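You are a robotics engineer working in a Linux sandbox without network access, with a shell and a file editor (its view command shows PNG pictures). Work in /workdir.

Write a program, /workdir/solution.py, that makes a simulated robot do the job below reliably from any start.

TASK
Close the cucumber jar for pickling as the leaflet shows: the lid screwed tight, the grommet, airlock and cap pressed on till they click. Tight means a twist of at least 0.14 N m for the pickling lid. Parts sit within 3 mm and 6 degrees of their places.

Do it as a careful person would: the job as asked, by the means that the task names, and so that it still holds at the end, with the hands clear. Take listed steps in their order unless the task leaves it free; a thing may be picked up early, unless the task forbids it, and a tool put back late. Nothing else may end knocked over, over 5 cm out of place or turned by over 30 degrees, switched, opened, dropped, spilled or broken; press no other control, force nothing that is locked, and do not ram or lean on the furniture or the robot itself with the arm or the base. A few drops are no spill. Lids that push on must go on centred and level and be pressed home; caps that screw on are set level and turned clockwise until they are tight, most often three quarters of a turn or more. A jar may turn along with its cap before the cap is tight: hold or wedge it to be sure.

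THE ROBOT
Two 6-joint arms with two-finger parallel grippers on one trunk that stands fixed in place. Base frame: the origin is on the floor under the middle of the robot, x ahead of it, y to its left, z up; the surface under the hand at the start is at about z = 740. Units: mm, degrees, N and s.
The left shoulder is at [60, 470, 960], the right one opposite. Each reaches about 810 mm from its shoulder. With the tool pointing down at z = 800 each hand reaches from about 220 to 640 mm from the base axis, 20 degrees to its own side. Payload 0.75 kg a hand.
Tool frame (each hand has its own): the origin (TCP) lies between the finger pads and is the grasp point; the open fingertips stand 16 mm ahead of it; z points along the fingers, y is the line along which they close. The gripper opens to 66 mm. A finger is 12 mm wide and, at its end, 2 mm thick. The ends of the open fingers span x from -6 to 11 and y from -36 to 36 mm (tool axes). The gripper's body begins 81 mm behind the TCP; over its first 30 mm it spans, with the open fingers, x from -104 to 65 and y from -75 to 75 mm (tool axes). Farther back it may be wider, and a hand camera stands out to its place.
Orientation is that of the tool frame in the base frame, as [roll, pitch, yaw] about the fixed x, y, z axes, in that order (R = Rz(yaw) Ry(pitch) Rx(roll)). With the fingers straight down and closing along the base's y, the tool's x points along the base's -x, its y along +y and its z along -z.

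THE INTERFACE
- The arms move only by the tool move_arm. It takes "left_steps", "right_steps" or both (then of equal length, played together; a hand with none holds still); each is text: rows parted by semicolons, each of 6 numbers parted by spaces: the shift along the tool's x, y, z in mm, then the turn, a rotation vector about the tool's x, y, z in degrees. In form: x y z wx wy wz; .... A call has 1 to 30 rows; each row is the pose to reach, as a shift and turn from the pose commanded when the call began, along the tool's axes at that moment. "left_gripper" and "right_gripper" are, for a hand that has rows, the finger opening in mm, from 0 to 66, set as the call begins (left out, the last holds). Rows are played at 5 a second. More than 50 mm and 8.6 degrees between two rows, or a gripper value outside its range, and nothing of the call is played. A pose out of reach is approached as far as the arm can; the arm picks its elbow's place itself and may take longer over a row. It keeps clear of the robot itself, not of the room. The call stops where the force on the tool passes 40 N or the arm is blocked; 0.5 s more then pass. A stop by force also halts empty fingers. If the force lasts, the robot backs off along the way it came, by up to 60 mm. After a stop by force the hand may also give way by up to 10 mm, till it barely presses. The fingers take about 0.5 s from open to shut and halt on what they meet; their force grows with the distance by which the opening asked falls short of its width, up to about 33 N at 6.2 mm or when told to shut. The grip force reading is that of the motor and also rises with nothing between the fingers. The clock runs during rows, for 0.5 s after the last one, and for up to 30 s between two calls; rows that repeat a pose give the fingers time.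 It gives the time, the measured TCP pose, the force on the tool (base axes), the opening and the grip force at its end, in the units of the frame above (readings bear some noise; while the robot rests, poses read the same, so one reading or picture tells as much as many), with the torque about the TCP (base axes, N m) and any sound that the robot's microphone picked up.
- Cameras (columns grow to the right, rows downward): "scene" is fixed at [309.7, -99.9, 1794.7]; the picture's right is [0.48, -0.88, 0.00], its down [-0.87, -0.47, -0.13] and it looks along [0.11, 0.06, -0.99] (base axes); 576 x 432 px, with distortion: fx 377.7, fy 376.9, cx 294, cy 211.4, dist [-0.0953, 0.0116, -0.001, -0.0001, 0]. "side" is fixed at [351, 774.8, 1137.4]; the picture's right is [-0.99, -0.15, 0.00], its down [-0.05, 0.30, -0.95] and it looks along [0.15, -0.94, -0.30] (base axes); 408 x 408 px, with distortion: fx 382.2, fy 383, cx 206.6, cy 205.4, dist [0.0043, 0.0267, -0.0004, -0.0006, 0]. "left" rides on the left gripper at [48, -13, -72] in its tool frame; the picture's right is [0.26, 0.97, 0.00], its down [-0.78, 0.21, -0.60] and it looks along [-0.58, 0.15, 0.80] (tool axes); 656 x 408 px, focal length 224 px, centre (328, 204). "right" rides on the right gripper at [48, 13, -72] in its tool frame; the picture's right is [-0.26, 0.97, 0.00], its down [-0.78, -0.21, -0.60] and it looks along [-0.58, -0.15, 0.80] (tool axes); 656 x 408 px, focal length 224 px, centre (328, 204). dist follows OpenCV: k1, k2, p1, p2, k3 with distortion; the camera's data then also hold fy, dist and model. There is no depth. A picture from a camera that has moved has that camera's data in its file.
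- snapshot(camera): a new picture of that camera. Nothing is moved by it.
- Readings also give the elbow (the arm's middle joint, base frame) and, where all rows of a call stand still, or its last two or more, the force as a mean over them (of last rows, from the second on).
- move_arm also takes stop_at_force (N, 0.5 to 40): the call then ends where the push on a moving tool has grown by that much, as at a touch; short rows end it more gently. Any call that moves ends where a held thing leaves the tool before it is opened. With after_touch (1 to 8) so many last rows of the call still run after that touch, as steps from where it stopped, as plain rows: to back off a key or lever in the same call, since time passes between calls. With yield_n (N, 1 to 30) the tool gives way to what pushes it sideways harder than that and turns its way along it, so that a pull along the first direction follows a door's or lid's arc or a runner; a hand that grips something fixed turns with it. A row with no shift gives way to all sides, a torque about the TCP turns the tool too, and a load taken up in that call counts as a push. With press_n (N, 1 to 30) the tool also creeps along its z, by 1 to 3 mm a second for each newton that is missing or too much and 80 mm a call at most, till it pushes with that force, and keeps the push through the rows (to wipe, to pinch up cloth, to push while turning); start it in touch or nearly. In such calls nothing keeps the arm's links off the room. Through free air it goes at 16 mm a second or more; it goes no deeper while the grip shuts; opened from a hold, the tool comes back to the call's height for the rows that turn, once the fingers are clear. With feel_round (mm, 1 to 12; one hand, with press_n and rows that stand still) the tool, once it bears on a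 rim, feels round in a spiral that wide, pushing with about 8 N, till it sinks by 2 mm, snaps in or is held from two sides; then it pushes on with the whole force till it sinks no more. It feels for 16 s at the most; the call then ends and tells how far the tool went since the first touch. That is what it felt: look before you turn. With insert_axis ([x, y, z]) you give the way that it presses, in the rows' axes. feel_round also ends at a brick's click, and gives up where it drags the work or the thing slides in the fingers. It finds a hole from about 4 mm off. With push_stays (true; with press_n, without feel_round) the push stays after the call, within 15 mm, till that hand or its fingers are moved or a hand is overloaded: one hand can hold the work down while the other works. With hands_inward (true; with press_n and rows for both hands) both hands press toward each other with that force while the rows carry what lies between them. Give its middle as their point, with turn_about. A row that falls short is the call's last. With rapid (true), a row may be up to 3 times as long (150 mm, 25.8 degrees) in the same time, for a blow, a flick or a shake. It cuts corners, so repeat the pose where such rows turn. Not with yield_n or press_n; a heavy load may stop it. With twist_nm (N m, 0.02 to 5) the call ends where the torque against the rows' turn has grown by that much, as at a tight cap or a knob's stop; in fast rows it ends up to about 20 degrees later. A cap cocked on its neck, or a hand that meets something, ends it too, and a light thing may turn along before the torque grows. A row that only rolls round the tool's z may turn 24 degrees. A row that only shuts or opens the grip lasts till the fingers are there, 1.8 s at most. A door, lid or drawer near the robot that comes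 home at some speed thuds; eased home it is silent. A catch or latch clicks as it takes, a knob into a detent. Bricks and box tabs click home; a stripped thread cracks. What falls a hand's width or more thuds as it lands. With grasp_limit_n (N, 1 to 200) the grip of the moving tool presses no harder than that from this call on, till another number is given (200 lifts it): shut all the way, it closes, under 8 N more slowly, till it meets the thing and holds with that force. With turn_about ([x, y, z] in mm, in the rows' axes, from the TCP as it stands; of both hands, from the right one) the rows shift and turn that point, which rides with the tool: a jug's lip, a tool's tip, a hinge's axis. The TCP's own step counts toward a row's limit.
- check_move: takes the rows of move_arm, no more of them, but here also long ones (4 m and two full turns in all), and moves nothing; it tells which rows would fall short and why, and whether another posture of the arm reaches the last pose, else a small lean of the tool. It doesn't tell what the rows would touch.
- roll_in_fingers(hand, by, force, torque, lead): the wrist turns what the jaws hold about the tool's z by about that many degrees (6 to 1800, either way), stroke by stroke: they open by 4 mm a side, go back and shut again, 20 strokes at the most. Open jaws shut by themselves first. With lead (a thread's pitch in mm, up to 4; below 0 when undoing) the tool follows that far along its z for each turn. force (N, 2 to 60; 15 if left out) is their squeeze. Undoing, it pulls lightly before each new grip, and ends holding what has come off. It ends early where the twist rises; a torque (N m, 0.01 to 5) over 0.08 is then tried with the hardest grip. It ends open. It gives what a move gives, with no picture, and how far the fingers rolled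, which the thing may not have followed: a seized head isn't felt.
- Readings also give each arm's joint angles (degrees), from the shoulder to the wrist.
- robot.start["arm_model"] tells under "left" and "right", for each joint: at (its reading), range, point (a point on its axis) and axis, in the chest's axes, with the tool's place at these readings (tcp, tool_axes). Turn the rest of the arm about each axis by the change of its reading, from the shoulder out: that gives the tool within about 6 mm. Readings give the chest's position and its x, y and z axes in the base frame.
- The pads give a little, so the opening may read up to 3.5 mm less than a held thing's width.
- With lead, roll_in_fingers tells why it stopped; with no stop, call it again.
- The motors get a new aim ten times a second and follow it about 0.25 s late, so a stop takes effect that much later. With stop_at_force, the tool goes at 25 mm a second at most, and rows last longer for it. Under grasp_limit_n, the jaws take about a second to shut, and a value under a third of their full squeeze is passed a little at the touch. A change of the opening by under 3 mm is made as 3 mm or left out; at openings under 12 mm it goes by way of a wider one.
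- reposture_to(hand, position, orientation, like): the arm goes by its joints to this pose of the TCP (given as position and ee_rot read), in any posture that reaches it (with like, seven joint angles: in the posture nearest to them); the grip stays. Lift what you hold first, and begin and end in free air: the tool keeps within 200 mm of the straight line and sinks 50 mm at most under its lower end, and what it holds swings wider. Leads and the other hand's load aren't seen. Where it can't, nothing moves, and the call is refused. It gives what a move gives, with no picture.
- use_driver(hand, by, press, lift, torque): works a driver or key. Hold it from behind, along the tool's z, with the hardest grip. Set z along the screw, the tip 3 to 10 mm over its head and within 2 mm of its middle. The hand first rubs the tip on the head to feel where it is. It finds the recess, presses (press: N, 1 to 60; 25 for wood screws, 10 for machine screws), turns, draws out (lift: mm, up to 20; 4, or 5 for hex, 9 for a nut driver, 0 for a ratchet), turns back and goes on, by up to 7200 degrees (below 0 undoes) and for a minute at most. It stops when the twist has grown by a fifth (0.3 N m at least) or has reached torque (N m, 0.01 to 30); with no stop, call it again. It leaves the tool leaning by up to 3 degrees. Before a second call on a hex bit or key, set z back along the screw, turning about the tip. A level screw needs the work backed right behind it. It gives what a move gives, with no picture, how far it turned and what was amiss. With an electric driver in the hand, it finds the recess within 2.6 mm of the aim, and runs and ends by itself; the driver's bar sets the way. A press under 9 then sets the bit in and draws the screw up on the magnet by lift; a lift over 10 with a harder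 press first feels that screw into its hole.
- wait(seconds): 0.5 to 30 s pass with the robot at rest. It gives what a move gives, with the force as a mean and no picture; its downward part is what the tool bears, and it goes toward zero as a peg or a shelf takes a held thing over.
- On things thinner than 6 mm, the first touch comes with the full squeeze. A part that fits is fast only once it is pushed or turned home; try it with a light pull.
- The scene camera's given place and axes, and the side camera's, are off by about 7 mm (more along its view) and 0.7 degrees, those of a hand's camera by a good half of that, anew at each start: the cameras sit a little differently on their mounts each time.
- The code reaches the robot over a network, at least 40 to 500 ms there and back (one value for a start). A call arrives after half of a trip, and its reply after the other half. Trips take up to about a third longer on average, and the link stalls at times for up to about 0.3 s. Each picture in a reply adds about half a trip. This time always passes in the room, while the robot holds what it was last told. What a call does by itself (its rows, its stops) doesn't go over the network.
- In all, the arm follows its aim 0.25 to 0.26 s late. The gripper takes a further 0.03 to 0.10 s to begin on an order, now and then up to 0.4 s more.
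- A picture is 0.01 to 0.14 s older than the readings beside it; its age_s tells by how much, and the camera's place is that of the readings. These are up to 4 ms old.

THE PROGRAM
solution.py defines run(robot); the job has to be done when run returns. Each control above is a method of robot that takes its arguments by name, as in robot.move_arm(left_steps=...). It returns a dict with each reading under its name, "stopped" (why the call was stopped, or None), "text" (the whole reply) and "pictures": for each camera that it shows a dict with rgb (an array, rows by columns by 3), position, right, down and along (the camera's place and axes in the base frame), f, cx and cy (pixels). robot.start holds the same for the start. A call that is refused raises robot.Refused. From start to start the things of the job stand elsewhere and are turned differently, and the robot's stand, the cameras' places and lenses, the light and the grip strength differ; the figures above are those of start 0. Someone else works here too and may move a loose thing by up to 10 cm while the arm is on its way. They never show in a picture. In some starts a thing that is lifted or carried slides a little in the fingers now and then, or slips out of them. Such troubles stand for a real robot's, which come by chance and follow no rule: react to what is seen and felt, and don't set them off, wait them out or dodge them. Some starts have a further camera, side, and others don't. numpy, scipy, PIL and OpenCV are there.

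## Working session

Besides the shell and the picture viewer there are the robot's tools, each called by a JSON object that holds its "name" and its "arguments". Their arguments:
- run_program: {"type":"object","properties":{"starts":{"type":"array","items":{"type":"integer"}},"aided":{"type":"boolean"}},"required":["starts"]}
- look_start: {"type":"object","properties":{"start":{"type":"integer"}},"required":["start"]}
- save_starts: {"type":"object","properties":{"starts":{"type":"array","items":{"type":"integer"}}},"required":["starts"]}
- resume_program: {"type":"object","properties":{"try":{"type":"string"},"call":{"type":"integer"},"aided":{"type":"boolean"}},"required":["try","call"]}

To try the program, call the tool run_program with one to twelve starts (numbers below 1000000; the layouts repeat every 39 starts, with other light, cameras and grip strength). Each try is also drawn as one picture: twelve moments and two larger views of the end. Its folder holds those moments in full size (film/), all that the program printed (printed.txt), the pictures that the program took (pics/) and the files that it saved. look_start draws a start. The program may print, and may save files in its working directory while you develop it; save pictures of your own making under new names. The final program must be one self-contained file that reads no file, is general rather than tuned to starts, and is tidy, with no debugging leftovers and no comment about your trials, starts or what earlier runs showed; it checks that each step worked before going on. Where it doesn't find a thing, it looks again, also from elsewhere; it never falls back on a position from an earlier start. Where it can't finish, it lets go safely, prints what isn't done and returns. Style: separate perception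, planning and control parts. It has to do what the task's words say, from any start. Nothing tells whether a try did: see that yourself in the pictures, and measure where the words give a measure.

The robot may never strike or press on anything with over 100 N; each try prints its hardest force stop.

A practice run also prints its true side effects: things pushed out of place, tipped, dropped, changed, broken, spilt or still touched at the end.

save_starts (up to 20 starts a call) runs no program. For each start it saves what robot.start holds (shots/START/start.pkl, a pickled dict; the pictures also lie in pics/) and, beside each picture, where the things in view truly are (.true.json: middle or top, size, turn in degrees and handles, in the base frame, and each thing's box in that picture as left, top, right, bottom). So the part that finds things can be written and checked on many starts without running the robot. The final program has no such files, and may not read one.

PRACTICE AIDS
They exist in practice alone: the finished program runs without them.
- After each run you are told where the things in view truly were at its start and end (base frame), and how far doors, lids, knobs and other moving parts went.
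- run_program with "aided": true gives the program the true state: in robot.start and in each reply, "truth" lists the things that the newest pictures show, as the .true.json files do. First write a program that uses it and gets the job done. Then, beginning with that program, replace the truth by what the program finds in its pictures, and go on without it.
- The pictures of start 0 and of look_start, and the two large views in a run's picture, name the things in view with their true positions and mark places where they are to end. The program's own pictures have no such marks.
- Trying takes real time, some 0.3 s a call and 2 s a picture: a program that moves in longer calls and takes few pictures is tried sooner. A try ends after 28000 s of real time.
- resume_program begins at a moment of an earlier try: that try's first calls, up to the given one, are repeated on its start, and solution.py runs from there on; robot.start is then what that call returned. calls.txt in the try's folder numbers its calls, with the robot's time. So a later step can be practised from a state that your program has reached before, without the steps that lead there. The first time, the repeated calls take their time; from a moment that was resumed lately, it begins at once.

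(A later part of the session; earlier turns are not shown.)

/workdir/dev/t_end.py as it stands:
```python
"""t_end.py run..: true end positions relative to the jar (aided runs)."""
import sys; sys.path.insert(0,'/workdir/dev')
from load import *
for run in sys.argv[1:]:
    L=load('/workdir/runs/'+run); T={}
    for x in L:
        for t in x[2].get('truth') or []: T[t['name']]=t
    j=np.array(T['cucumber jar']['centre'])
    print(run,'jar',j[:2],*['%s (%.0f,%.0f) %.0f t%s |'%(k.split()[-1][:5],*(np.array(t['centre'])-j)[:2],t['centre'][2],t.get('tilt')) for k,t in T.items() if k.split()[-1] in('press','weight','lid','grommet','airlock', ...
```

```bash
cd /workdir && cat dev/src/30_planning.py
```

```text
# =============================================================================================
# Planning: grasps, clearances and routes
# =============================================================================================

@dataclass(frozen=True)
class Grip:
    """Where a part is taken: the radius and middle height of that zone, and how hard."""
    radius: float
    height: float
    floor: float = 0.0         # the fingertips stay above this height of the part
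    force: float = 0.0
    margin: float = 0.0        # gap between each open finger and the part

    @property
    def opening(self):
        return 2 * (self.radius + self.margin)


# The usual grip of each part comes first; further ones are for tight places.
GRIPS = {PRESS: [Grip(6.7, 28, 17, 25, 6)],
         WEIGHT: [Grip(14.7, 26, 16, 30, 4)],
         LID: [Grip(20.5, 28, 20, 60, 7)],
         GROMMET: [Grip(12.9, 13.5, 9.8, 2.5, 6)],
         AIRLOCK: [Grip(16.5, 70, 50, 30, 8), Grip(16.5, 70, 50, 30, 3.5),
                   Grip(16.5, 82, 62, 30, 3.5), Grip(16.5, 52, 36, 30, 3.5)],
         FLOAT: [Grip(11.5, 35, 30, 10, 4)],
         CAP: [Grip(20.0, 8, 3, 10, 6)]}
# Where the fingertips bear on the parts that are pressed home.
TOUCHES = {GROMMET: Grip(7.5, GROMMET.height), AIRLOCK: Grip(14.5, AIRLOCK.height),
           CAP: Grip(3.0, CAP.height)}
FINGERTIP_X, FINGERTIP_Z = 2.5, 18.0
WIDE_OPEN = 66.0
HOVER = 55.0
CLEARANCE = 6.0
RELAY_COST = 4.0
TILTS = np.r_[np.arange(0.0, 49, 6), np.arange(54.0, 127, 9), np.arange(132.0, 181, 6)]
TILTS = np.r_[-TILTS[-2:0:-1], TILTS]
# Looks, by their angle from the vertical.
STEEP, HIGH, ASLANT, OBLIQUE = (0, 3), (0, 35), (25, 35), (40, 55)
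HEADING_STEP = 5.0
HEADINGS = np.arange(0.0, 360, HEADING_STEP)

# Balls (x, y, z, radius) that cover a finger, y outward from its pad, and the rest of the hand.
FINGER_BALLS = np.array([[0, 1.5, 16, 2], [6, 1.5, 16, 2], [-3, 3.5, 4, 4], [8, 3.5, 4, 4],
                         [-6, 6.5, -9, 6.5], [8, 6.5, -9, 6.5], [-8, 12, -25, 11],
                         [10, 12, -25, 11], [0, 18, -45, 22], [0, 22, -68, 24]])
HAND_BALLS = np.array([[0, -53, -99, 29], [0, -18, -100, 27], [0, 18, -100, 27],
                       [0, 53, -99, 29], [0, 0, -130, 36], [0, 0, -158, 46], [0, 0, -197, 38],
                       [54, 0, -82, 28], [40, 0, -115, 25], [-48, 0, -128, 30],
                       [-76, 0, -130, 34], [-88, -12, -121, 25], [-88, 12, -121, 25]])
# Balls round the forearm's two links: how far behind the wrist, how far to the side, radius.
FORELINK_BALLS = np.array([[25, 0, 33], [52, 0, 32], [85, 0, 32], [60, 20, 29], [80, 20, 29],
                           [98, 20, 29]])
HINDLINK_BALLS = np.array([[120, 0, 33], [150, -12, 29], [150, 12, 29], [180, -18, 29],
                           [180, 18, 29], [215, -26, 29], [215, 26, 29]])
STAND_FRONT, STAND_TOP, ARM_BASE_RADIUS, ARM_BASE_TOP = 178.0, 838.0, 75.0, 1010.0
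FIELD_MARGIN = 80


@cache
def nearness_field(shape):
    """FIELD_MARGIN less the distance from the part, over radius and height in half mm."""
    size = 2 * int(shape.height + 2 * FIELD_MARGIN), 2 * int(shape.radius + FIELD_MARGIN)
    outside = np.ones(size, np.uint8)
    corners = 2 * (np.array(shape.profile) + [0, FIELD_MARGIN])
    cv2.fillPoly(outside, [np.round(corners).astype(np.int32)], 0)
    return np.maximum(FIELD_MARGIN - cv2.distanceTransform(outside, cv2.DIST_L2, 5) / 2, 0)


def distance_to(thing, points):
    offset = points - thing.foot
    height = offset @ thing.axis
    radius = np.sqrt(np.maximum(np.sum(offset**2, axis=-1) - height**2, 0))
    cells = 2 * np.stack([radius, height + FIELD_MARGIN], axis=-1)
    return FIELD_MARGIN - sample(nearness_field(thing.shape), cells)


def distance_to_fixtures(points):
    """The distance from the robot's own stand, from the table's far corners and from its back."""
    x, y, z = np.moveaxis(points, -1, 0)
    return np.minimum.reduce([
        np.hypot(np.maximum(x - STAND_FRONT, 0), np.maximum(z - STAND_TOP, 0)),
        np.maximum(np.hypot(x - 60, np.abs(y) - 470) - ARM_BASE_RADIUS, z - ARM_BASE_TOP),
        np.maximum.reduce([740 - x, 380 - np.abs(y), z - 960]), 860 - x])


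def tilted_axis(tilt):
    """A part's axis in the tool frame when the fingers lean by tilt against it."""
    return -about(1, tilt)[:, 2]


def held_pose(shape, grip, tilt):
    """The part in the tool frame when it is gripped with this tilt."""
    axis = tilted_axis(tilt)
    room = grip.height - grip.floor - 5 * abs(axis[0])
    depth = np.clip(room / -axis[2], 2.5, 10) if abs(tilt) < 50 else min(grip.radius, 9)
    height = grip.height
    if abs(tilt) > 130:
        depth, height = 4.0, min(height, shape.height - 7.5)
    return Thing(shape, np.array([FINGERTIP_X, 0, FINGERTIP_Z - depth]) - height * axis, axis)


def pressed_pose(shape, tilt):
    """The part in the tool frame when the fingertips touch its top with this tilt."""
    axis = tilted_axis(tilt)
    tips = FINGER_EDGES[1:3] * [1, 0, 1]
    shares = np.exp(-tips @ axis)
    return Thing(shape, shares @ tips / shares.sum() - shape.height * axis, axis)


@dataclass(frozen=True)
class Stance:
    """A way to have a part at the fingers: arm, grip, the part in the tool frame, heading."""
    side: str
    grip: Grip
    held: Thing
    heading: float = 0.0
    cost: float = np.inf

    @property
    def pinch(self):
        """The point of the tool that lies on the part's axis, between the fingers."""
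        return self.held.at(self.grip.height)

    def tool(self, thing):
        axes = thing.frame @ about(2, self.heading) @ frame_along(self.held.axis).T
        return thing.foot - axes @ self.held.foot, axes

    def charged(self, cost):
        return replace(self, cost=self.cost + cost)


def costs_of(stances):
    return np.array([stance.cost for stance in stances])


def awkwardness(q):
    """A cost of postures that grows near the limits, the stretched arm and the straight wrist."""
    spare = np.minimum.reduce([np.min(q - JOINT_MIN, axis=-1), np.min(JOINT_MAX - q, axis=-1),
                               q[..., 2] - 17, q[..., 4] - 7])
    cost = ((q[..., 3] / 70)**2 + (q[..., 5] / 110)**2 + (np.maximum(50 - q[..., 2], 0) / 20)**2
            + (np.maximum(35 - q[..., 4], 0) / 18)**2 + 3 * np.maximum(7 - spare, 0))
    return np.where(spare > 0.5, cost, np.inf)


def tightness(gap):
    """A cost of narrow gaps; the balls that stand for the arm are a little larger than it."""
    cost = 4 / np.maximum(gap - 4, 1) + 5 * np.maximum(CLEARANCE - gap, 0)
    return np.where(gap > -2, cost, np.inf)


class Planner:
    """Finds stances, ways to bring a part to the jar, routes and places to look from."""

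    def __init__(self, world):
        self.world, self.rig = world, world.rig
        self.shunned = []          # arms and their joint angles at which a step has failed

    def clearance(self, side, q, opening, load=None, close=(), things=None):
        """The least gap between arm, hand or load and the room at each set of joint angles.

        The fingers may come nearer to the table and to the shapes in close than to the rest.
        """
        elbow, wrist, tcp, axes = self.rig.chain(side, q)
        fingers = both_fingers(FINGER_BALLS[:, :3], opening).reshape(-1, 3)
        carried = load.hull(10).reshape(-1, 3) if load else np.zeros((0, 3))
        local = np.vstack([fingers, HAND_BALLS[:, :3], carried])
        back = unit(elbow - wrist)
        points = [tcp[:, None] + local @ np.swapaxes(axes, 1, 2)]
        for balls, pointer in ((FORELINK_BALLS, SIDES[side] * axes[..., 2]), (HINDLINK_BALLS, UP)):
            ways = np.stack([back, unit(np.cross(pointer, back))], axis=1)
            points.append(wrist[:, None] + balls[:, :2] @ ways)
        points = np.concatenate(points, axis=1)
        radii = np.r_[FINGER_BALLS[:, 3], FINGER_BALLS[:, 3], HAND_BALLS[:, 3],
                      np.zeros(len(carried)), FORELINK_BALLS[:, 2], HINDLINK_BALLS[:, 2]]
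        grace = 5.5 * (np.arange(len(radii)) < len(fingers))
        gaps = [points[..., 2] - TABLE_Z + grace, distance_to_fixtures(points)]
        gaps += [obstacle.distance(points) for obstacle in self.world.obstacles]
        for thing in self.world.others() if things is None else things:
            gaps.append(distance_to(thing, points) + grace * (thing.shape in close))
        return np.min(np.minimum.reduce(gaps) - radii, axis=1)

    def joints(self, stance, thing, rise=0.0):
        tcp, axes = stance.tool(thing)
        return self.rig.joints(stance.side, tcp + np.multiply.outer(rise, UP), axes)

    def heading_costs(self, stance, thing, rise):
        """For each heading, the cost of coming straight down on the thing from rise above it."""
        stance = replace(stance, heading=HEADINGS)
        levels = [self.joints(stance, thing, share * rise) for share in (0, 0.25, 0.6, 1)]
        costs = np.max([awkwardness(q) for q in levels], axis=0)
        costs[np.any(np.abs(levels[0] - levels[-1]) > 40, axis=1)] = np.inf
        usable = np.isfinite(costs)
        if usable.any():
            things = self.world.others(thing.shape) + [thing]
            close = [thing.shape] + (self.world.stack if thing.foot[2] > TABLE_Z + 100 else [])
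            gaps = self.clearance(stance.side, np.vstack([q[usable] for q in levels]),
                                  stance.grip.opening, None, close, things)
            costs[usable] += tightness(gaps.reshape(len(levels), -1).min(axis=0))
            for side, q in self.shunned:
                apart = np.abs(levels[0][usable] - q).max(axis=1)
                costs[usable] += 2.5 * (side == stance.side) * np.exp(-(apart / 20)**2)
        return costs

    def headed(self, stance, thing, rise=HOVER):
        """The stance with its best heading on the thing; its cost is infinite if it has none."""
        costs = self.heading_costs(stance, thing, rise)
        return replace(stance, heading=HEADINGS[np.argmin(costs)], cost=costs.min())

    def stances(self, thing, rise=HOVER, unusual=False):
        """The best stance on the thing for each arm, tilt and grip, with or without unusual ones."""
        lean, grips = angle_between(thing.axis, UP), GRIPS[thing.shape]
        stances = []
        for side, grip, tilt in product(SIDES, grips if unusual else grips[:1], TILTS):
            stance = Stance(side, grip, held_pose(thing.shape, grip, tilt))
            slant = abs(abs(tilt) - lean)
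            if slant <= (95 if unusual or thing.shape is AIRLOCK else 50):
                stance = self.headed(stance, thing, rise)
            stances.append(stance.charged((slant / 30)**2 + (grip is not grips[0])))
        return stances

    def pressing(self, thing, side):
        """The stance to press on a part's top with the fingertips, of this arm if it suits."""
        stances = [self.headed(Stance(arm, TOUCHES[thing.shape], pressed_pose(thing.shape, tilt)),
                               thing, 40).charged((tilt / 12)**2 + 3 * (arm != side))
                   for arm, tilt in product(SIDES, TILTS[np.abs(TILTS) < 50])]
        if not np.isfinite(costs_of(stances).min()):
            raise Trouble(f"neither arm can press on the {thing.shape.name}")
        return stances[np.argmin(costs_of(stances))]

    def stroke(self, lid, side):
        """The stance to begin a clockwise stroke on the lid with, and the angle that it allows."""
        grip, options = GRIPS[LID][0], []
        for arm, tilt in product(SIDES, TILTS[np.abs(TILTS) < 50]):
            stance = Stance(arm, grip, held_pose(LID, grip, tilt), HEADINGS)
            costs, q = self.heading_costs(stance, lid, 25), self.joints(stance, lid)
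            smooth = np.abs(q - np.roll(q, 1, axis=0)).max(axis=1) < 2.5 * HEADING_STEP
            smooth &= np.roll(costs, 1) < 9
            for start in np.flatnonzero(costs < 9):
                steps = np.argmin(np.r_[smooth[start - np.arange(int(160 / HEADING_STEP))], False])
                span = steps * HEADING_STEP
                if span >= 30:
                    mean = costs[start - np.arange(steps + 1)].mean()
                    cost = 300 / span + (tilt / 20)**2 + 0.5 * mean + (arm != side)
                    options.append((replace(stance, heading=HEADINGS[start], cost=cost), span))
        if not options:
            raise Trouble("neither arm can turn the lid")
        return min(options, key=lambda option: option[0].cost)

    def free_spots(self, shape, count):
        """Places on the table, spread out and clear of everything, to set a part down at."""
        grid = level_grid(np.arange(330.0, 580, 20), np.arange(-300.0, 301, 20), TABLE_Z)
        grid = grid.reshape(-1, 3)
        gaps = [obstacle.distance(grid) - 10 for obstacle in self.world.obstacles]
        gaps += [level_length(grid - thing.middle)
                 - (70 if thing.shape in (JAR, AIRLOCK) else thing.shape.radius + 10)
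                 for thing in self.world.others(shape)]
        room = np.min(gaps, axis=0) - max(shape.radius, shape.height / 2)
        merit = np.minimum(room, 40) - 0.15 * level_length(grid - [330, 0, 0])
        merit[room < 8] = -np.inf
        spots = []
        while len(spots) < count and np.isfinite(merit.max()):
            spots.append(grid[np.argmax(merit)])
            merit[level_length(grid - spots[-1]) < 55] = -np.inf
        return spots

    def rests(self, shape, lying=False):
        """Poses in which a part can be left on the table to be taken again in another way."""
        leans = {shape.leans[0]} | {90} & set(shape.leans if lying else ())
        spots = self.free_spots(shape, 4 if 90 in leans else 8)
        return [rest for spot in spots for rest in table_poses(shape, sorted(leans), spot, 6)]

    def cheapest_way(self, thing, goal, rise, unusual):
        """The cost of bringing a part to its goal, the first stance, and where that leg ends."""
        picks = self.stances(thing, HOVER, unusual)
        finish = costs_of(self.stances(goal, rise, unusual))
        direct = costs_of(picks) + finish
        if direct.min() < RELAY_COST + 2 * finish.min():
            return direct.min(), picks[np.argmin(direct)], goal
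        rests = self.rests(thing.shape, lying=thing.axis[2] < 0.5)
        table = np.array([finish] + [costs_of(self.stances(rest, HOVER, unusual)) for rest in rests])
        onward = np.r_[0.0, np.full(len(rests), np.inf)]
        for _ in range(2):
            best = np.min(table + onward[:, None], axis=0)
            onward[1:] = RELAY_COST + np.min(table[1:] + best, axis=1)
        total = costs_of(picks) + table + onward[:, None]
        rest, pick = np.unravel_index(np.argmin(total), total.shape)
        return total.min(), picks[pick], ([goal] + rests)[rest]

    def first_leg(self, thing, goal, rise):
        """The stance to take a part with and where to bring it: the goal, or a rest on the way."""
        cost, stance, end = self.cheapest_way(thing, goal, rise, unusual=False)
        if cost > 25:
            cost, stance, end = self.cheapest_way(thing, goal, rise, unusual=True)
        if not np.isfinite(cost):
            raise Trouble(f"no grasp brings the {thing.shape.name} to the jar")
        return stance, end

    def route(self, side, start, end, opening, load=None):
        """Joint angles to pass through on a clear way from start to end."""
        def raised(q):
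            vias = [q + [0, -lift, fold, 0, (lift - fold) * np.cos(np.radians(q[3])), 0]
                    for lift in (9, 20, 34) for fold in (0, lift, 2 * lift)]
            for via in vias:
                via[4] = np.clip(via[4], 15, 118)
            return [q] + [via for via in vias if np.isfinite(awkwardness(via))]

        if not np.isfinite(end).all():
            raise Trouble("a pose is out of reach")
        ends = self.clearance(side, np.array([start, end]), opening, load)
        paths = [np.array([start, a, b, end]) for a, b in product(raised(start), raised(end))]
        paths.sort(key=lambda path: np.abs(np.diff(path, axis=0)).max(axis=1).sum())
        best, best_spare = None, -12.0
        for path in paths:
            q = np.vstack([np.linspace(a, b, int(np.abs(b - a).max() / 2) + 2)
                           for a, b in zip(path, path[1:])])
            tcp = self.rig.tool(side, q)[0]
            wanted = [gap - 2 + 0.15 * np.linalg.norm(tcp - tcp[i], axis=1)
                      for gap, i in zip(ends, (0, -1))]
            gaps = self.clearance(side, q, opening, load)
            spare = np.min(gaps - np.minimum(np.minimum(*wanted), 24))
            if spare >= 0:
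                return list(path[1:])
            if spare > best_spare and gaps.min() > min(ends.min() - 1, 3):
                best, best_spare = list(path[1:]), spare
        if best is None:
            raise Trouble("there is no clear way for the arm")
        return best

    def over(self, side, point, load):
        """The cost and the joint angles of having a hand at a point in free air, looking down."""
        heading, tilt = np.array(list(product(HEADINGS, np.arange(-12.0, 61, 12)))).T
        q = self.rig.joints(side, point, hand_axes(heading, tilt))
        costs = awkwardness(q) + (tilt / 30)**2
        usable = np.isfinite(costs)
        if usable.any():
            costs[usable] += tightness(self.clearance(side, q[usable], WIDE_OPEN, load) - 8)
        return costs.min(), q[np.argmin(costs)]

    def outlook(self, view, q, target, opening, load=None, slants=HIGH):
        """Joint angles near q from which a hand's camera sees the target within these slants.

        The view is any of that camera; it tells the lens and what the fingers and load hide.
        """
        side, view = view.camera, copy(view)
        view.q, view.opening = q, opening
        tcp, axes = self.rig.tool(side, q)
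        free = self.rig.aim(view).free_of([load.carried(tcp, axes)] if load else [])
        free = cv2.erode(free, np.ones((9, 9)), borderValue=0)
        shape = target.shape
        marks = target.points(shape.radius, shape.height * np.array([[0.75], [1]]),
                              np.arange(0, 6.2, 0.4)).reshape(-1, 3)
        across = np.arange(-150.0, 151, 20 if slants == STEEP else 25)
        places = tcp + np.array(list(product(across, across, (0.0, 30.0, 70.0))))
        options, costs = [], []
        for swing, nod in product((0, -25, 25), (0, 13, 26, -13)):
            turned = about(2, swing) @ axes @ about(1, nod)
            seen = sample(free, view.project(tcp + (marks - places[:, None]) @ turned @ axes.T))
            rays = places + turned @ self.rig.mount(side)[0] - target.at(shape.height)
            slant = angle_between(rays, UP)
            options.append(self.rig.joints(side, places, turned))
            costs.append(np.linalg.norm(places - tcp, axis=1) / 250 + abs(swing) / 120
                         + abs(nod) / 80 + 3 * np.maximum(0.85 - seen.mean(axis=1), 0)
                         + np.abs(slant - np.clip(slant, *slants)) / 30)
        options, costs = np.vstack(options), np.concatenate(costs)
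        costs += 0.05 * awkwardness(options) + (np.abs(options - q).max(axis=1) > 50)
        best = [i for i in np.argsort(costs)[:600] if np.isfinite(costs[i])]
        gaps = self.clearance(side, np.vstack([q, options[best]]), opening, load)
        clear = options[best][gaps[1:] > min(gaps[0] - 1, 18)]
        return clear[0] if len(clear) else q
```

```bash
cd /workdir && cat dev/src/45_skills.py
```

```text
# Poses of the left hand for looking round: TCP, heading, tilt and sideways lean.
SURVEY = (((260, 200, 1060), 0, -5, 0), ((430, 190, 1050), 25, -12, -14),
          ((440, 300, 1040), 10, -6, 14), ((380, 400, 1050), 85, 12, 10),
          ((290, 300, 1070), 55, -15, -14))
PARKED = ((300, 540, 1110), 10, 0, 0)
MID_TABLE = np.array([380.0, 0.0, 0.0])


def posture(side, tcp, heading, tilt, lean, lift=0.0):
    s = SIDES[side]
    axes = hand_axes(s * heading, tilt) @ about(0, s * lean)
    return arm_joints(side, np.array(tcp) * [1.0, -s, 1.0] + lift * UP, axes)


class Skills:
    """Looking, carrying and feeling, with one arm at a time while the other one is parked."""

    def __init__(self, robot):
        self.body, self.world = Body(robot), World()
        self.planner, self.rig = Planner(self.world), self.world.rig
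        self.views = {}            # the newest view of each camera
        self.working = None        # the arm that is not parked
        self.hold = None           # the stance in which a part is held

    # ---- Moving

    @property
    def arm(self):
        return self.body.arms[self.working]

    def load_of(self, side):
        """The part in a hand, in its tool frame."""
        return self.hold.held if self.hold and self.hold.side == side else None

    @property
    def load(self):
        return self.load_of(self.working)

    def tool(self):
        return self.rig.tool(self.working, self.arm.q)

    def feel(self):
        """Checks after a move that the load is still held and that the arm has met nothing."""
        if self.hold and self.body.arms[self.hold.side].opening < 2 * self.hold.grip.radius - 8:
            side = self.hold.side
            lost = self.hold.held.carried(*self.rig.tool(side, self.body.arms[side].q))
            self.hold = None
            if not self.world.over_jar(lost):
                self.world.put(table_poses(lost.shape, lost.shape.leans, lost.middle)[0])
            raise Trouble(f"the {lost.shape.name} has slipped out of the fingers")
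        if self.body.leaning:
            raise Trouble("the arm has touched something")

    def go(self, side, q, opening=None):
        """Moves an arm on a clear way to these joint angles; an empty hand takes this opening."""
        if side != self.working:
            self.park()
        self.working = side
        opening = None if self.load else opening
        width = max(opening or 0, self.arm.opening)
        self.body.travel({side: self.planner.route(side, self.arm.q, q, width, self.load)}, opening)
        self.feel()

    def park(self):
        if self.working:
            self.go(self.working, posture(self.working, *PARKED))
        self.working = None

    def slide(self, stance, thing, end):
        """Moves the tool straight up or down to a height over its stance on a thing."""
        start = self.offset(stance, thing, stance.pinch)[2]
        rises = np.linspace(start, end, int(abs(end - start) / 20) + 2)[1:]
        self.body.travel({stance.side: self.planner.joints(stance, thing, rises)})
        self.feel()

    def back_off(self):
        """Takes the working hand up and away from whatever it is at, empty fingers opened."""
        self.body.relax(self.working)
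        if not self.load and self.arm.squeeze > 1.5:
            self.body.grip(self.working, min(self.arm.opening + 12, WIDE_OPEN))
        tcp, axes = self.tool()
        for way in (UP, -axes[:, 2]):
            path = self.rig.joints(self.working, tcp + np.outer([20, 40, 60], way), axes)
            if np.isfinite(awkwardness(path)).all() and np.abs(path - self.arm.q).max() < 40:
                self.body.travel({self.working: path})
                return

    def offset(self, stance, thing, point):
        """How far a point of the tool is from where the stance on the thing has it."""
        return -self.body.miss(stance.side, self.planner.joints(stance, thing), point)

    def step(self, stance, thing, point, height, **options):
        """One short move of a point of the tool toward a height over its place."""
        self.body.nudge(stance.side, self.planner.joints(stance, thing, height), point, **options)
        self.feel()
        return self.offset(stance, thing, point)

    def centre(self, stance, thing, point, height):
        for _ in range(8):
            if level_length(self.offset(stance, thing, point)) < 0.7:
                return
            self.step(stance, thing, point, height)

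    def feel_down(self, stance, thing, point, lowest, gate=-np.inf):
        """Lowers a point of the tool toward its place; tells whether it came to bear on something.

        The gate is the height of a narrow opening: there it is centred anew and goes in gently.
        """
        offset, free, patience = self.offset(stance, thing, point), self.arm.force[2], 6
        for _ in range(40):
            height = offset[2]
            if height < lowest:
                break
            gap = height - gate
            if -1 < gap < 6 and level_length(offset) > 1 and patience:
                stride, patience = min(0.4, gap - 2), patience - 1
            else:
                stride = np.clip((min(gap, height) if gap > -4 else height) - 4.5, 3.5, 12)
            offset = self.step(stance, thing, point, max(height - stride, lowest - 1.5))
            stuck = height - offset[2] < 0.5 * stride
            if self.body.slipping or self.arm.force[2] > max(free, 1) + (2.5 if stuck else 6):
                return True
            if not stuck or stride < 1:
                free = max(free, self.arm.force[2])
        return False

    # ---- Looking

    def view(self, camera):
        self.views[camera] = self.rig.aim(self.body.picture(camera))
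        return self.views[camera]

    def survey(self):
        """Looks round with both hands, calibrates the arms and finds what is on the table."""
        views = []
        for lift in (0.0, 50.0):
            for pose in SURVEY + (PARKED,):
                self.body.travel({side: [posture(side, *pose, lift)] for side in SIDES})
                views += map(self.body.picture, ["scene"] if pose is PARKED else SIDES)
            if self.world.calibrate(views):
                break
        else:
            raise Trouble("too few parts are in sight to calibrate the cameras")
        self.views = {view.camera: view for view in views}
        for shape in (JAR,) + PARTS:
            if shape not in self.world.things:
                if thing := self.world.search(table_poses(shape, shape.leans[:1]), views):
                    self.world.put(thing)
        things = self.world.others()
        found = find_leaflet(self.views["scene"], things), find_block(views, things)
        self.world.obstacles = list(filter(None, found))

    def sweep(self, poses, views):
        """Yields where a part in one of these poses seems to be, from more and more places."""
        if views and (thing := self.world.search(poses, views)):
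            yield thing
        sides = [side for side in SIDES if not self.load_of(side)]
        for side, pose in product(sorted(sides, key=lambda side: side != self.working), SURVEY):
            options = np.array([posture(side, *pose, lift) for lift in (0.0, 40.0, 80.0)])
            options = options[np.isfinite(awkwardness(options))]
            options = options[self.planner.clearance(side, options, WIDE_OPEN) > 25]
            if len(options):
                self.go(side, options[0], WIDE_OPEN)
                views = views + [self.view(side)]
                if len(views) > 1 and (thing := self.world.search(poses, views)):
                    yield thing
        self.park()
        if thing := self.world.search(poses, [self.view("scene")] + views):
            yield thing

    def look(self, thing, side=None, q=None, opening=None, slants=HIGH):
        """A view of a thing from a hand near these joint angles, or near where it is."""
        side, q = side or self.working, self.arm.q if q is None else q
        load = self.load_of(side)
        width = self.body.arms[side].opening if load or not opening else opening
        q = self.planner.outlook(self.views[side], q, thing, width, load, slants)
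        self.go(side, q, opening)
        return self.view(side)

    def look_down(self, thing):
        """A view of a thing from straight above, from an empty hand if one gets there."""
        top = max(other.hull()[..., 2].max() for other in [thing, *self.world.others()]
                  if level_length(other.middle - thing.middle) < 60)
        options = []
        for side, inward in product(SIDES, (0.0, 0.2, 0.4, 0.7)):
            load = self.load_of(side)
            height = top + 70 + (load.shape.height / 2 if load else 0)
            point = (1 - inward) * thing.middle * LEVEL + inward * MID_TABLE + height * UP
            cost, q = self.planner.over(side, point, load)
            cost += 3 * (side != self.working) + 15 * bool(load) + 60 * inward
            options.append((cost, side, q))
        cost, side, q = min(options, key=lambda option: option[0])
        if not np.isfinite(cost):
            raise Trouble(f"neither hand gets over the {thing.shape.name}")
        return self.look(thing, side, q, WIDE_OPEN, STEEP)

    def measure(self, shape, view):
        """Finds a part on the table anew in a close view, which also refines the calibration."""
        world, known = self.world, self.world.things[shape]
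        fits = world.fit_either_way([view], known, spread_of(4, 1, 0, 4 * known.lying), 0.15)
        if not (fits and (fit := fits[0]).good):
            return False
        if np.linalg.norm(fit.thing.foot - known.foot) > 3:
            world.put(fit.thing)
        world.sight(view, list(world.marks), 1.5)
        world.adjust([view])
        known = world.things[shape] if shape in world.marks else fit.thing
        fit = world.fit(view, known, spread_of(2, 0.5, 0, 2 * known.lying))
        if fit and fit.good:
            world.things[shape] = fit.thing
        return True

    def track(self, view, doubt=3.0, shape=None):
        """Finds the jar anew in a view, by its anchor or this part.

        Tells whether that was seen, or gives None where too much of it is hidden to tell.
        """
        known = self.world.things[shape or self.world.anchor]
        fit = self.world.fit(view, known, spread_of(doubt, 0.7), self.load)
        if not (fit and fit.good):
            return False if fit and fit.visible > 0.4 else None
        hazy = known.shape is JAR and self.load
        if not hazy or level_length(fit.thing.foot - known.foot) > 4:
            self.world.move_stack(fit.thing)
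        return True

    def find_jar(self):
        """Looks at the jar from above, after searching the table for it if it has been moved."""
        world = self.world
        if JAR in world.things and self.track(self.look_down(world.things[world.anchor]), 4):
            return
        shape = LID if LID in world.stack else JAR
        height = world.things[LID].foot[2] if shape is LID else TABLE_Z
        for thing in self.sweep([Thing(shape, height * UP)], []):
            world.move_stack(thing)
            if self.track(self.look_down(world.things[world.anchor]), 5):
                return
        raise Trouble("the jar is nowhere to be seen")

    def find(self, shape):
        """Finds a part on the table however it lies, looking first where it last was."""
        world = self.world
        views = [self.look_down(world.things[shape])] if shape in world.things else []
        for thing in self.sweep(table_poses(shape, shape.leans), views):
            world.put(thing)
            close = [self.look_down(thing), self.look(thing, slants=OBLIQUE)]
            if thing := world.identify(thing, close):
                world.put(thing)
                return
        world.remove(shape)
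        raise Trouble(f"the {shape.name} is nowhere to be seen")

    def watch_load(self, view, closely=False):
        """Looks at the part in hand and takes note if it has slid between the fingers.

        Only a close watch heeds small shifts, and a part that the grip has put out of shape.
        """
        tcp, axes = self.tool()
        expected = self.load.carried(tcp, axes)
        squashed = max(2 * self.hold.grip.radius - self.arm.opening - 1, 0)
        if expected.shape is GROMMET and not closely:
            return

        def fitted(doubt):
            pinch = tcp + axes @ self.hold.pinch
            return fit_outline(view, expected, spread_in_grip(expected, pinch, axes[:, 1], doubt))

        still = fitted(0.4)
        moved = still if still.support > 0.88 else max(fitted(2.0), fitted(6.0), key=Fit.merit)
        slid = (np.linalg.norm(moved.thing.foot - expected.foot) > 2 + squashed
                or angle_between(moved.thing.axis, expected.axis) > 3 + squashed)
        if slid and moved.good and moved.support > max(0.72, still.support + 0.1):
            self.hold = replace(self.hold, held=moved.thing.seen_from(tcp, axes))
        elif closely and still.support > 0.7:
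            self.hold = replace(self.hold, held=still.thing.seen_from(tcp, axes))
        elif still.support < 0.45 and still.visible > 0.3 and expected.shape is not GROMMET:
            raise Trouble(f"the {expected.shape.name} is no longer in the fingers as it was taken")

    # ---- Handling

    def close_on(self, stance, thing):
        grip = stance.grip
        for _ in range(5):
            offset = self.step(stance, thing, stance.pinch, 0.0, height_weight=1.5)
            if np.linalg.norm(offset) < 1.5 or self.arm.force[2] > 10:
                break
        if np.linalg.norm(offset) > 5:
            raise Trouble(f"the fingers do not get round the {thing.shape.name}")
        self.body.grip(stance.side, 0, 4 if grip.force > 8 else 9, grasp_limit_n=grip.force)
        if not -7 < self.arm.opening - 2 * grip.radius < 2.5:
            raise Trouble(f"the fingers did not close on the {thing.shape.name}")

    def grasp(self, stance, thing):
        """Shuts the fingers on a part, which then counts as held and centred between them."""
        self.close_on(stance, thing)
        held, height = thing.seen_from(*self.tool()), stance.grip.height
        axis = unit(held.axis * [1, 0, 1])
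        held = Thing(thing.shape, held.at(height) * [1, 0, 1] - height * axis, axis)
        self.hold = replace(stance, held=held)
        self.world.remove(thing.shape)

    def pick(self, stance):
        """Takes a part from where it lies and lifts it."""
        shape, side, world = stance.held.shape, stance.side, self.world
        known = world.things[shape]
        view = self.look(known, side, self.planner.joints(stance, known, HOVER), stance.grip.opening)
        seen, thing = self.measure(shape, view), world.things[shape]
        if (not seen or level_length(thing.middle - known.middle) > 20
                or angle_between(thing.axis, known.axis) > 20):
            raise Trouble(f"the {shape.name} is not where it was")
        hover = self.planner.joints(stance, thing, HOVER)
        if not np.abs(hover - self.arm.q).max() < 2:
            self.go(side, hover)
        self.slide(stance, thing, 7)
        fit = world.fit(self.view(side), thing, spread_of(1.5, 0.7, 0, 1.5 * thing.lying))
        if not (fit and fit.good):
            raise Trouble(f"the {shape.name} is not between the fingers")
        self.grasp(stance, fit.thing)
        self.slide(stance, fit.thing, HOVER)
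        self.watch_load(self.view(side))

    def let_go(self, stance, thing, rise):
        """Opens the fingers from a part that rests in this pose, and takes the hand up."""
        self.hold = None
        self.body.grip(stance.side, stance.grip.opening)
        if self.arm.opening < stance.grip.opening - 4:
            self.body.grip(stance.side, stance.grip.opening, 4)
        if self.arm.opening < stance.grip.opening - 4:     # wedged in an opening
            self.body.grip(stance.side, max(self.arm.opening - 4, 0))
        self.world.put(thing)
        self.slide(stance, thing, rise)

    def set_down(self, rest, doubt=0.0):
        """Leaves the part in hand on the table; doubt is how much lower it may hang than known."""
        rise = max(HOVER, doubt + 25)
        stance = self.planner.headed(self.hold, rest, rise)
        if not np.isfinite(stance.cost):
            raise Trouble(f"the {rest.shape.name} cannot be set down there")
        self.go(stance.side, self.planner.joints(stance, rest, rise))
        self.slide(stance, rest, doubt + 6)
        self.feel_down(stance, rest, stance.pinch, -5.0)
        self.body.relax(stance.side)
        self.let_go(stance, rest.moved(self.offset(stance, rest, stance.pinch) * LEVEL), rise)

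    def put_aside(self):
        """Sets the part in hand down wherever that is easiest, however it hangs in the fingers."""
        shape = self.hold.held.shape
        doubt = 0.8 * shape.height
        rests = self.planner.rests(shape, lying=True)
        if not rests:
            raise Trouble(f"there is no room to set the {shape.name} down")
        costs = [self.planner.headed(self.hold, rest, doubt + 25).cost + 50 * rest.lying
                 for rest in rests]
        self.set_down(rests[np.argmin(costs)], doubt)
```

```bash
cd /workdir && cat dev/src/50_job.py
```

```text
# =============================================================================================
# The job
# =============================================================================================

@dataclass(frozen=True)
class Seat:
    """Heights of a part's underside over the table: as it enters, lies loose and is fastened."""
    entry: float
    rest: float
    home: float
    clicks: int = 0            # how many fits have snapped in once this part is in place
    cocked: float = 5.0        # the greatest lean at which it can still be fastened
    drop: float = 0.0          # how far it falls after it is let go

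    @property
    def gate(self):
        return self.entry - self.rest - self.drop

    @property
    def rise(self):
        return self.gate + 22

    def holds(self, thing, fastened):
        """Whether a part's height and lean are right, before or after it is fastened."""
        lean = angle_between(thing.axis, UP)
        highest = self.home + 5 if fastened else self.rest + 4 + lean / 10
        return (self.home - 4 < thing.foot[2] - TABLE_Z < highest
                and lean < (5 if fastened else self.cocked))


SEATS = {PRESS: Seat(165, 122, 122), WEIGHT: Seat(165, 125.5, 125.5), LID: Seat(165, 159, 151.5),
         GROMMET: Seat(186.5, 180.5, 179, 1, 38), AIRLOCK: Seat(196, 177, 176, 2),
         FLOAT: Seat(268, 210, 210, 2, 10, 38), CAP: Seat(268, 261, 260, 3)}
# Shifts of the aim for each try at an opening that a part has missed.
AIMS = np.array([[0, 0, 0], [0, 0, 0], [1.5, 0, 0], [-1.5, 0, 0], [0, 1.5, 0], [0, -1.5, 0]])
PUSHES = (9, 12, 15, 18, 21, 24, 27, 30, 33, 36, 40)
THREAD_PITCH = 6.0
TIGHT = 0.14
SNUG = 0.16                    # a twist as read, beyond what a lid that runs free shows
ATTEMPTS = 6


def tight(twists):
    """Whether the last twists read leave TIGHT or more when the joints' friction is taken off."""
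    return twists[-1] > TIGHT + 0.18 or min(twists[-2:]) > TIGHT + 0.1


class Job(Skills):
    """The leaflet's steps, each one checked and, if need be, done again."""

    def goal(self, shape):
        """The pose in which a part is to be let go."""
        things = self.world.things
        centre = things[LID if LID in self.world.stack else JAR].foot
        if shape is WEIGHT:
            stray = (things[PRESS].foot - centre) * LEVEL
            centre = centre + unit(stray) * max(level_length(stray) - 1, 0)
        return Thing(shape, centre * LEVEL + (TABLE_Z + SEATS[shape].rest + SEATS[shape].drop) * UP)

    def on_table(self, shape):
        return shape in self.world.things and self.world.things[shape].foot[2] < TABLE_Z + 100

    def fetch(self, shape):
        """Gets a part into a hand that can put it in its place, by way of the table if need be."""
        rise = SEATS[shape].rise
        if self.hold and self.planner.headed(self.hold, self.goal(shape), rise).cost > 30:
            self.put_aside()
        for _ in range(5):
            if self.hold:
                return
            if shape not in self.world.things:
                self.find(shape)
            goal = self.goal(shape)
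            stance, rest = self.planner.first_leg(self.world.things[shape], goal, rise)
            self.pick(stance)
            if rest is not goal:
                self.set_down(rest)
        raise Trouble(f"the {shape.name} does not get to the jar")

    def aimed(self, shape):
        """The stance for the part in hand at its goal."""
        stance = self.planner.headed(self.hold, self.goal(shape), SEATS[shape].rise)
        if not np.isfinite(stance.cost):
            raise Trouble(f"the {shape.name} is held in a way that does not reach the jar")
        return stance

    def approach(self, shape):
        """Carries the part in hand to a little over its opening, looking at the jar on the way."""
        rise, stance = SEATS[shape].rise, self.aimed(shape)
        over = self.planner.joints(stance, self.goal(shape), rise)
        view = self.look(self.world.things[self.world.anchor], stance.side, over)
        self.watch_load(view)
        if not self.track(view):
            self.find_jar()
        stance = self.aimed(shape)
        self.go(stance.side, self.planner.joints(stance, self.goal(shape), rise))
        return stance

    def lower(self, stance, goal):
        """Lowers the part in hand toward its goal; tells whether it got there."""
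        shape, foot = goal.shape, stance.held.foot
        lowest = {GROMMET: 2.0, FLOAT: 1.5}.get(shape, -5.0)
        bears = self.feel_down(stance, goal, foot, lowest, SEATS[shape].gate)
        if bears:
            self.body.relax(stance.side)
        if shape is GROMMET:
            return True        # once it is let go, it finds the hole by itself
        self.watch_load(self.view(stance.side))
        height = self.offset(replace(stance, held=self.load), goal, self.load.foot)[2]
        if height < -3.5 and not bears:
            raise Trouble(f"nothing bears the {shape.name} where the jar was")
        return height < (SEATS[shape].gate - 7 if shape is FLOAT else 3.5)

    def insert(self, shape):
        """Puts the part in hand in its place and lets it go."""
        seat, stance = SEATS[shape], self.approach(shape)
        for aim in AIMS:
            self.slide(stance, self.goal(shape), seat.gate + 6)
            view = self.view(stance.side)
            self.watch_load(view, closely=shape in (GROMMET, AIRLOCK))
            seen = [self.track(view, 1.5, each) for each in (AIRLOCK, LID)
                    if each in self.world.stack]
            if False in seen and not any(seen):
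                raise Trouble(f"the jar does not show under the {shape.name}")
            stance, goal = replace(stance, held=self.load), self.goal(shape).moved(aim)
            if self.lower(stance, goal):
                break
        else:
            raise Trouble(f"the {shape.name} does not go in")
        if shape is AIRLOCK:
            self.shove(shape, stance.held.foot, [push for push in PUSHES if push <= 30])
        self.leave(stance, goal)

    def leave(self, stance, goal):
        """Lets go of a part at its goal; one that has play there is centred first."""
        seat, foot = SEATS[goal.shape], stance.held.foot
        if goal.shape in (PRESS, WEIGHT, FLOAT):
            self.centre(stance, goal, foot, self.offset(stance, goal, foot)[2] + 1)
        thing = goal.moved(self.offset(stance, goal, foot) * LEVEL)
        self.world.stack.append(goal.shape)
        self.let_go(stance, thing, seat.rise + 10)
        self.world.put(thing.moved(-seat.drop * UP))

    def stray(self, shape):
        """Looks at a part in the jar from above; tells how far it is off the jar's middle."""
        world = self.world
        view = self.look(world.things[JAR], opening=WIDE_OPEN, slants=STEEP)
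        for each in (shape, JAR):
            fit = world.fit(view, world.things[each], spread_of(2, 0.7))
            if fit and fit.good:
                world.put(fit.thing)
            elif each is shape:
                raise Trouble(f"the {shape.name} does not show in the jar")
        return level_length(world.things[shape].foot - world.things[JAR].foot)

    def centre_in_jar(self, shape):
        """Takes the press or the weight again and shifts it until it is in the jar's middle."""
        for allowed in (1.4, 1.8, 2.2):
            if self.stray(shape) < allowed:
                return
            thing, seat = self.world.things[shape], SEATS[shape]
            stances = [stance.charged(3 * (stance.side != self.working))
                       for stance in self.planner.stances(thing, seat.rise)]
            stance = stances[np.argmin(costs_of(stances))]
            self.go(stance.side, self.planner.joints(stance, thing, seat.rise), stance.grip.opening)
            self.slide(stance, thing, 7)
            self.grasp(stance, thing)
            self.world.stack.remove(shape)
            goal = Thing(shape, self.world.things[JAR].foot * LEVEL + thing.foot[2] * UP)
            self.leave(self.hold, goal)
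        if self.stray(shape) > 3:
            raise Trouble(f"the {shape.name} stays off the jar's middle")

    def swing(self, stance, lid, creep, angles, push, **options):
        """Turns the lid clockwise through these angles while pushing on it.

        The hand creeps by so much for each degree. Tells the angle reached and if it stopped.
        """
        tcp, axes = replace(stance, heading=stance.heading - angles).tool(lid)
        path = self.rig.joints(stance.side, tcp + np.outer(angles, creep), axes)
        stopped = self.body.bear(stance.side, path, push, stance.pinch, **options)
        return rotvec_of(stance.tool(lid)[1] @ self.tool()[1].T)[2], stopped

    def stroke(self, stance, span, creep, twists):
        """Grips the lid and turns it: briskly while it runs free, then in short, firm steps.

        Tells the angle, and adds the twist after each of these steps to twists.
        """
        lid, angle, snug = self.world.things[LID], 0.0, twists[-1] > SNUG
        self.slide(stance, lid, 5)
        self.close_on(stance, lid)
        if not snug:
            arc = max(span - 12, 25)
            angles = np.linspace(0, arc, int(arc / 7.5) + 2)[1:]
            angle, stopped = self.swing(stance, lid, creep, angles, 6, twist_nm=TIGHT)
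            snug = stopped or self.arm.torque[2] > SNUG
        for _ in range(4):
            if snug and angle < span - 6 and not tight(twists):
                angle, _ = self.swing(stance, lid, creep, angle + np.linspace(3, 11, 4), 14)
                twists.append(self.arm.torque[2])
                snug = twists[-1] > SNUG
        self.body.relax(stance.side)
        self.body.grip(stance.side, stance.grip.opening)
        return angle

    def screw(self):
        """Screws the lid tight, stroke by stroke; the push on it keeps the jar from turning.

        Where the strokes drag the jar along, the next ones lean the other way.
        """
        world, twists, origin = self.world, [0.0], None
        stance, span = self.planner.stroke(world.things[LID], self.working)
        side, descent = stance.side, -THREAD_PITCH / 360 * UP
        self.go(side, self.planner.joints(stance, world.things[LID], 22), stance.grip.opening)
        for _ in range(int(900 / span) + 3):
            if not any(self.track(self.view(side)) for _ in range(2)):
                raise Trouble("the lid is not where it was")
            origin = origin or world.things[LID]
            drift = (world.things[LID].foot - origin.foot) * LEVEL
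            creep = descent - unit(drift) * np.clip(level_length(drift) - 1, 0, 4) / span
            angle = self.stroke(stance, span, creep, twists)
            lid = world.things[LID].moved(angle * descent)
            world.put(lid)
            turned = replace(stance, heading=stance.heading - angle)
            if tight(twists):
                self.slide(turned, lid, 25)
                if lid.foot[2] > TABLE_Z + SEATS[LID].home + 3.5:
                    raise Trouble("the lid jams before it is down")
                print(f"lid: tight, with a twist of {twists[-1]:.2f} N m read at the wrist")
                return
            headings = np.linspace(turned.heading, stance.heading, int(span / 10) + 1)
            back = self.planner.joints(replace(stance, heading=headings), lid, 20)
            self.body.travel({side: [self.planner.joints(turned, lid, 8), *back]})
        raise Trouble("the lid does not get tight")

    def shove(self, shape, point, pushes):
        """Pushes straight down, harder each time, until the part is heard to snap in."""
        q = self.arm.q
        for push in pushes:
            if self.body.clicks >= SEATS[shape].clicks:
                break
            if self.body.bear(self.working, [q] * 3, push, point):
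                break
        self.body.relax(self.working)

    def press_home(self, shape):
        """Presses on a part with the fingertips until it clicks."""
        stance = self.planner.pressing(self.world.things[shape], self.working)
        over = self.planner.joints(stance, self.world.things[shape], 25)
        if stance.side != self.working:
            self.track(self.look(self.world.things[LID], stance.side, over))
        thing = self.world.things[shape]
        self.go(stance.side, self.planner.joints(stance, thing, 25), stance.grip.opening)
        self.slide(stance, thing, 11)
        if not self.feel_down(stance, thing, stance.pinch, -7.0, 1.0):
            raise Trouble(f"the fingertips do not meet the {shape.name}")
        self.shove(shape, stance.pinch, PUSHES)
        self.slide(stance, thing, 35)
        if self.body.clicks < SEATS[shape].clicks:
            raise Trouble(f"the {shape.name} did not click")

    def inspect(self, shape, fastened):
        """Looks whether a part sits on the jar's axis, at about its height and upright enough."""
        world, seat = self.world, SEATS[shape]
        view = self.look(world.things[shape], opening=50, slants=STEEP if shape is FLOAT else HIGH)
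        if shape is not LID:
            self.track(view, 2)
        guess = Thing(shape, world.things[LID].foot * LEVEL + world.things[shape].foot[2] * UP)
        play = {LID: 3.0, FLOAT: 2.0}.get(shape, 0.7)
        fit = world.fit(view, guess, spread_of(play, 2, 0 if shape is FLOAT else 2))
        if shape is GROMMET and not (fastened or fit and fit.support > 0.8):
            fit = world.fit(view, guess.moved(2 * UP), spread_of(2, 2, 14))
        if not (fit and fit.good):
            raise Trouble(f"the {shape.name} does not show in its place")
        if not seat.holds(fit.thing, fastened):
            raise Trouble(f"the {shape.name} sits askew")
        if shape is LID:
            world.move_stack(Thing(LID, fit.thing.foot))
        else:
            world.put(guess)

    def fasten(self, shape):
        """Does what the leaflet asks once a part is in its place, and checks the outcome."""
        if shape in (PRESS, WEIGHT):
            self.centre_in_jar(shape)
            return
        self.inspect(shape, fastened=False)
        if shape is LID:
            self.screw()
        elif self.body.clicks < SEATS[shape].clicks:
            self.press_home(AIRLOCK if shape is FLOAT else shape)
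        else:
            return
        self.inspect(shape, fastened=True)

    def find_on_jar(self, shape):
        """Looks for a part in and on the jar, from above and aslant; tells whether it is there."""
        world, seat = self.world, SEATS[shape]
        guesses = [Thing(shape, self.goal(shape).foot * LEVEL + (TABLE_Z + height) * UP)
                   for height in sorted({seat.home, seat.rest, seat.entry})]
        world.put(guesses[-1])
        views = [self.look_down(guesses[0]), self.look(guesses[0], slants=ASLANT)]
        world.remove(shape)
        self.track(views[0])
        spreads = [spread_of(1.5, 2, 1.5), spread_of(6, 2, 7), spread_of(2, 2, seat.cocked / 2.5)]
        thing = agreed_pose(views, product(guesses, spreads))
        if thing:
            world.put(thing)
            if seat.holds(thing, fastened=False):
                world.stack.append(shape)
        return bool(thing)

    def recover(self, shape):
        """Backs off after trouble and finds out where the jar and the part are now.

        A part in hand is set down to be taken anew, unless a moved jar accounts for the trouble.
        """
        if self.working:
            self.back_off()
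        with suppress(Trouble):
            self.feel()
        stood = self.world.things[JAR].foot
        if not self.on_table(shape):
            self.find_jar()
        if self.hold and level_length(self.world.things[JAR].foot - stood) < 5:
            with suppress(Trouble):
                self.put_aside()
        if self.hold:
            return
        if shape in self.world.stack:
            self.world.stack.remove(shape)
        if self.on_table(shape) or not self.find_on_jar(shape):
            self.find(shape)

    def place(self, shape):
        """One step of the leaflet, taken up again from how things are after any trouble."""
        self.planner.shunned = []
        for attempt in range(ATTEMPTS):
            try:
                if attempt:
                    self.recover(shape)
                if shape not in self.world.stack:
                    self.fetch(shape)
                    self.insert(shape)
                self.fasten(shape)
                return
            except Trouble as trouble:
                print(f"{shape.name}: {trouble}")
                if self.working:
                    self.planner.shunned.append((self.working, self.arm.q))
        raise Trouble(f"the {shape.name} is not in place after {ATTEMPTS} attempts")

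    def take_stock(self):
        """Finds the jar and the parts, looking again for any that the first look has missed."""
        self.survey()
        with suppress(Trouble):
            self.find_jar()
        if JAR not in self.world.things:
            raise Trouble("there is no jar in sight")
        for shape in PARTS:
            with suppress(Trouble):
                if shape not in self.world.things:
                    self.find(shape)

    def withdraw(self):
        """Sets down whatever is held and takes the hands clear."""
        for action in (self.back_off, self.put_aside, self.park):
            with suppress(Trouble):
                if self.working and (self.hold or action != self.put_aside):
                    action()


def run(robot):
    job, undone = Job(robot), list(PARTS)
    try:
        job.take_stock()
        while undone:
            job.place(undone[0])
            print(f"{undone.pop(0).name}: in place")
    except (Trouble, robot.Refused) as trouble:
        print(f"Stopped: {trouble}. Not done: {', '.join(shape.name for shape in undone)}.")
    job.withdraw()
```

```bash
cd /workdir && for s in 29 32 33 34 35 36 37 38; do echo "== $s"; cat runs/029_start$s/printed.txt | head -30; done; python3 dev/t_end.py 029_start29 029_start32 029_start33 029_start34 029_start35 029_start36 029_start37 029_start38 2>&1 | tail -80
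```

```text
== 29
press: in place
weight: in place
lid: tight, with a twist of 0.48 N m read at the wrist
lid: in place
grommet: in place
airlock: in place
float: nothing bears the float where the jar was
float: in place
cap: in place
== 32
press: in place
weight: in place
lid: tight, with a twist of 0.35 N m read at the wrist
lid: in place
grommet: the grommet is not between the fingers
grommet: in place
airlock: in place
float: in place
cap: in place
== 33
press: in place
weight: in place
lid: tight, with a twist of 0.47 N m read at the wrist
lid: in place
grommet: in place
airlock: in place
float: in place
cap: in place
== 34
press: in place
weight: in place
lid: tight, with a twist of 0.29 N m read at the wrist
lid: in place
grommet: in place
airlock: in place
float: in place
cap: in place
== 35
press: in place
weight: the weight does not show in the jar
weight: in place
lid: tight, with a twist of 0.35 N m read at the wrist
lid: in place
grommet: in place
airlock: in place
float: in place
cap: there is no clear way for the arm
cap: in place
== 36
press: in place
weight: in place
lid: tight, with a twist of 0.59 N m read at the wrist
lid: in place
grommet: in place
airlock: in place
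float: in place
cap: in place
== 37
press: in place
weight: the weight is not between the fingers
weight: in place
lid: tight, with a twist of 0.48 N m read at the wrist
lid: in place
grommet: in place
airlock: in place
float: in place
cap: the cap is not between the fingers
cap: in place
== 38
press: in place
weight: in place
lid: tight, with a twist of 0.71 N m read at the wrist
lid: in place
grommet: in place
airlock: in place
float: in place
cap: in place
029_start29 jar [459. -73.] press (-1,1) 881 t0 | weigh (0,1) 883 t0 | float (0,-2) 971 t0 | lid (0,0) 909 t0 | gromm (0,0) 928 t0 | airlo (0,0) 962 t0 | cap (0,0) 1007 t0 |
029_start32 jar [472. -49.] press (-1,0) 881 t0 | weigh (-2,0) 883 t0 | float (-1,-1) 971 t0 | lid (0,0) 909 t0 | gromm (0,0) 928 t0 | airlo (0,0) 962 t0 | cap (0,0) 1007 t0 |
029_start33 jar [ 368. -120.] press (1,1) 881 t0 | weigh (1,0) 883 t0 | float (1,1) 971 t0 | lid (0,0) 909 t0 | gromm (0,0) 928 t0 | airlo (0,0) 962 t0 | cap (0,0) 1007 t0 |
029_start34 jar [ 402. -154.] press (0,0) 881 t0 | weigh (0,0) 883 t0 | float (1,0) 971 t0 | lid (0,0) 909 t0 | gromm (0,0) 928 t0 | airlo (0,0) 962 t0 | cap (0,0) 1006 t0 |
029_start35 jar [ 471. -117.] press (-1,1) 881 t0 | weigh (0,1) 883 t0 | float (0,0) 971 t0 | lid (0,0) 909 t0 | gromm (0,0) 928 t0 | airlo (0,0) 962 t0 | cap (0,0) 1007 t0 |
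029_start36 jar [390. -86.] press (0,1) 881 t0 | weigh (1,0) 883 t0 | float (0,0) 971 t0 | lid (0,0) 909 t0 | gromm (0,0) 928 t0 | airlo (0,0) 962 t0 | cap (0,0) 1007 t0 |
029_start37 jar [ 500. -143.] press (0,1) 881 t0 | weigh (0,0) 883 t0 | float (-1,-1) 971 t0 | lid (0,0) 909 t0 | gromm (0,0) 928 t0 | airlo (0,0) 962 t0 | cap (0,0) 1007 t0 |
029_start38 jar [ 417. -186.] press (1,1) 881 t0 | weigh (1,1) 883 t0 | float (0,1) 971 t0 | lid (0,0) 909 t0 | gromm (0,0) 928 t0 | airlo (0,0) 962 t0 | cap (0,0) 1007 t0 |
```

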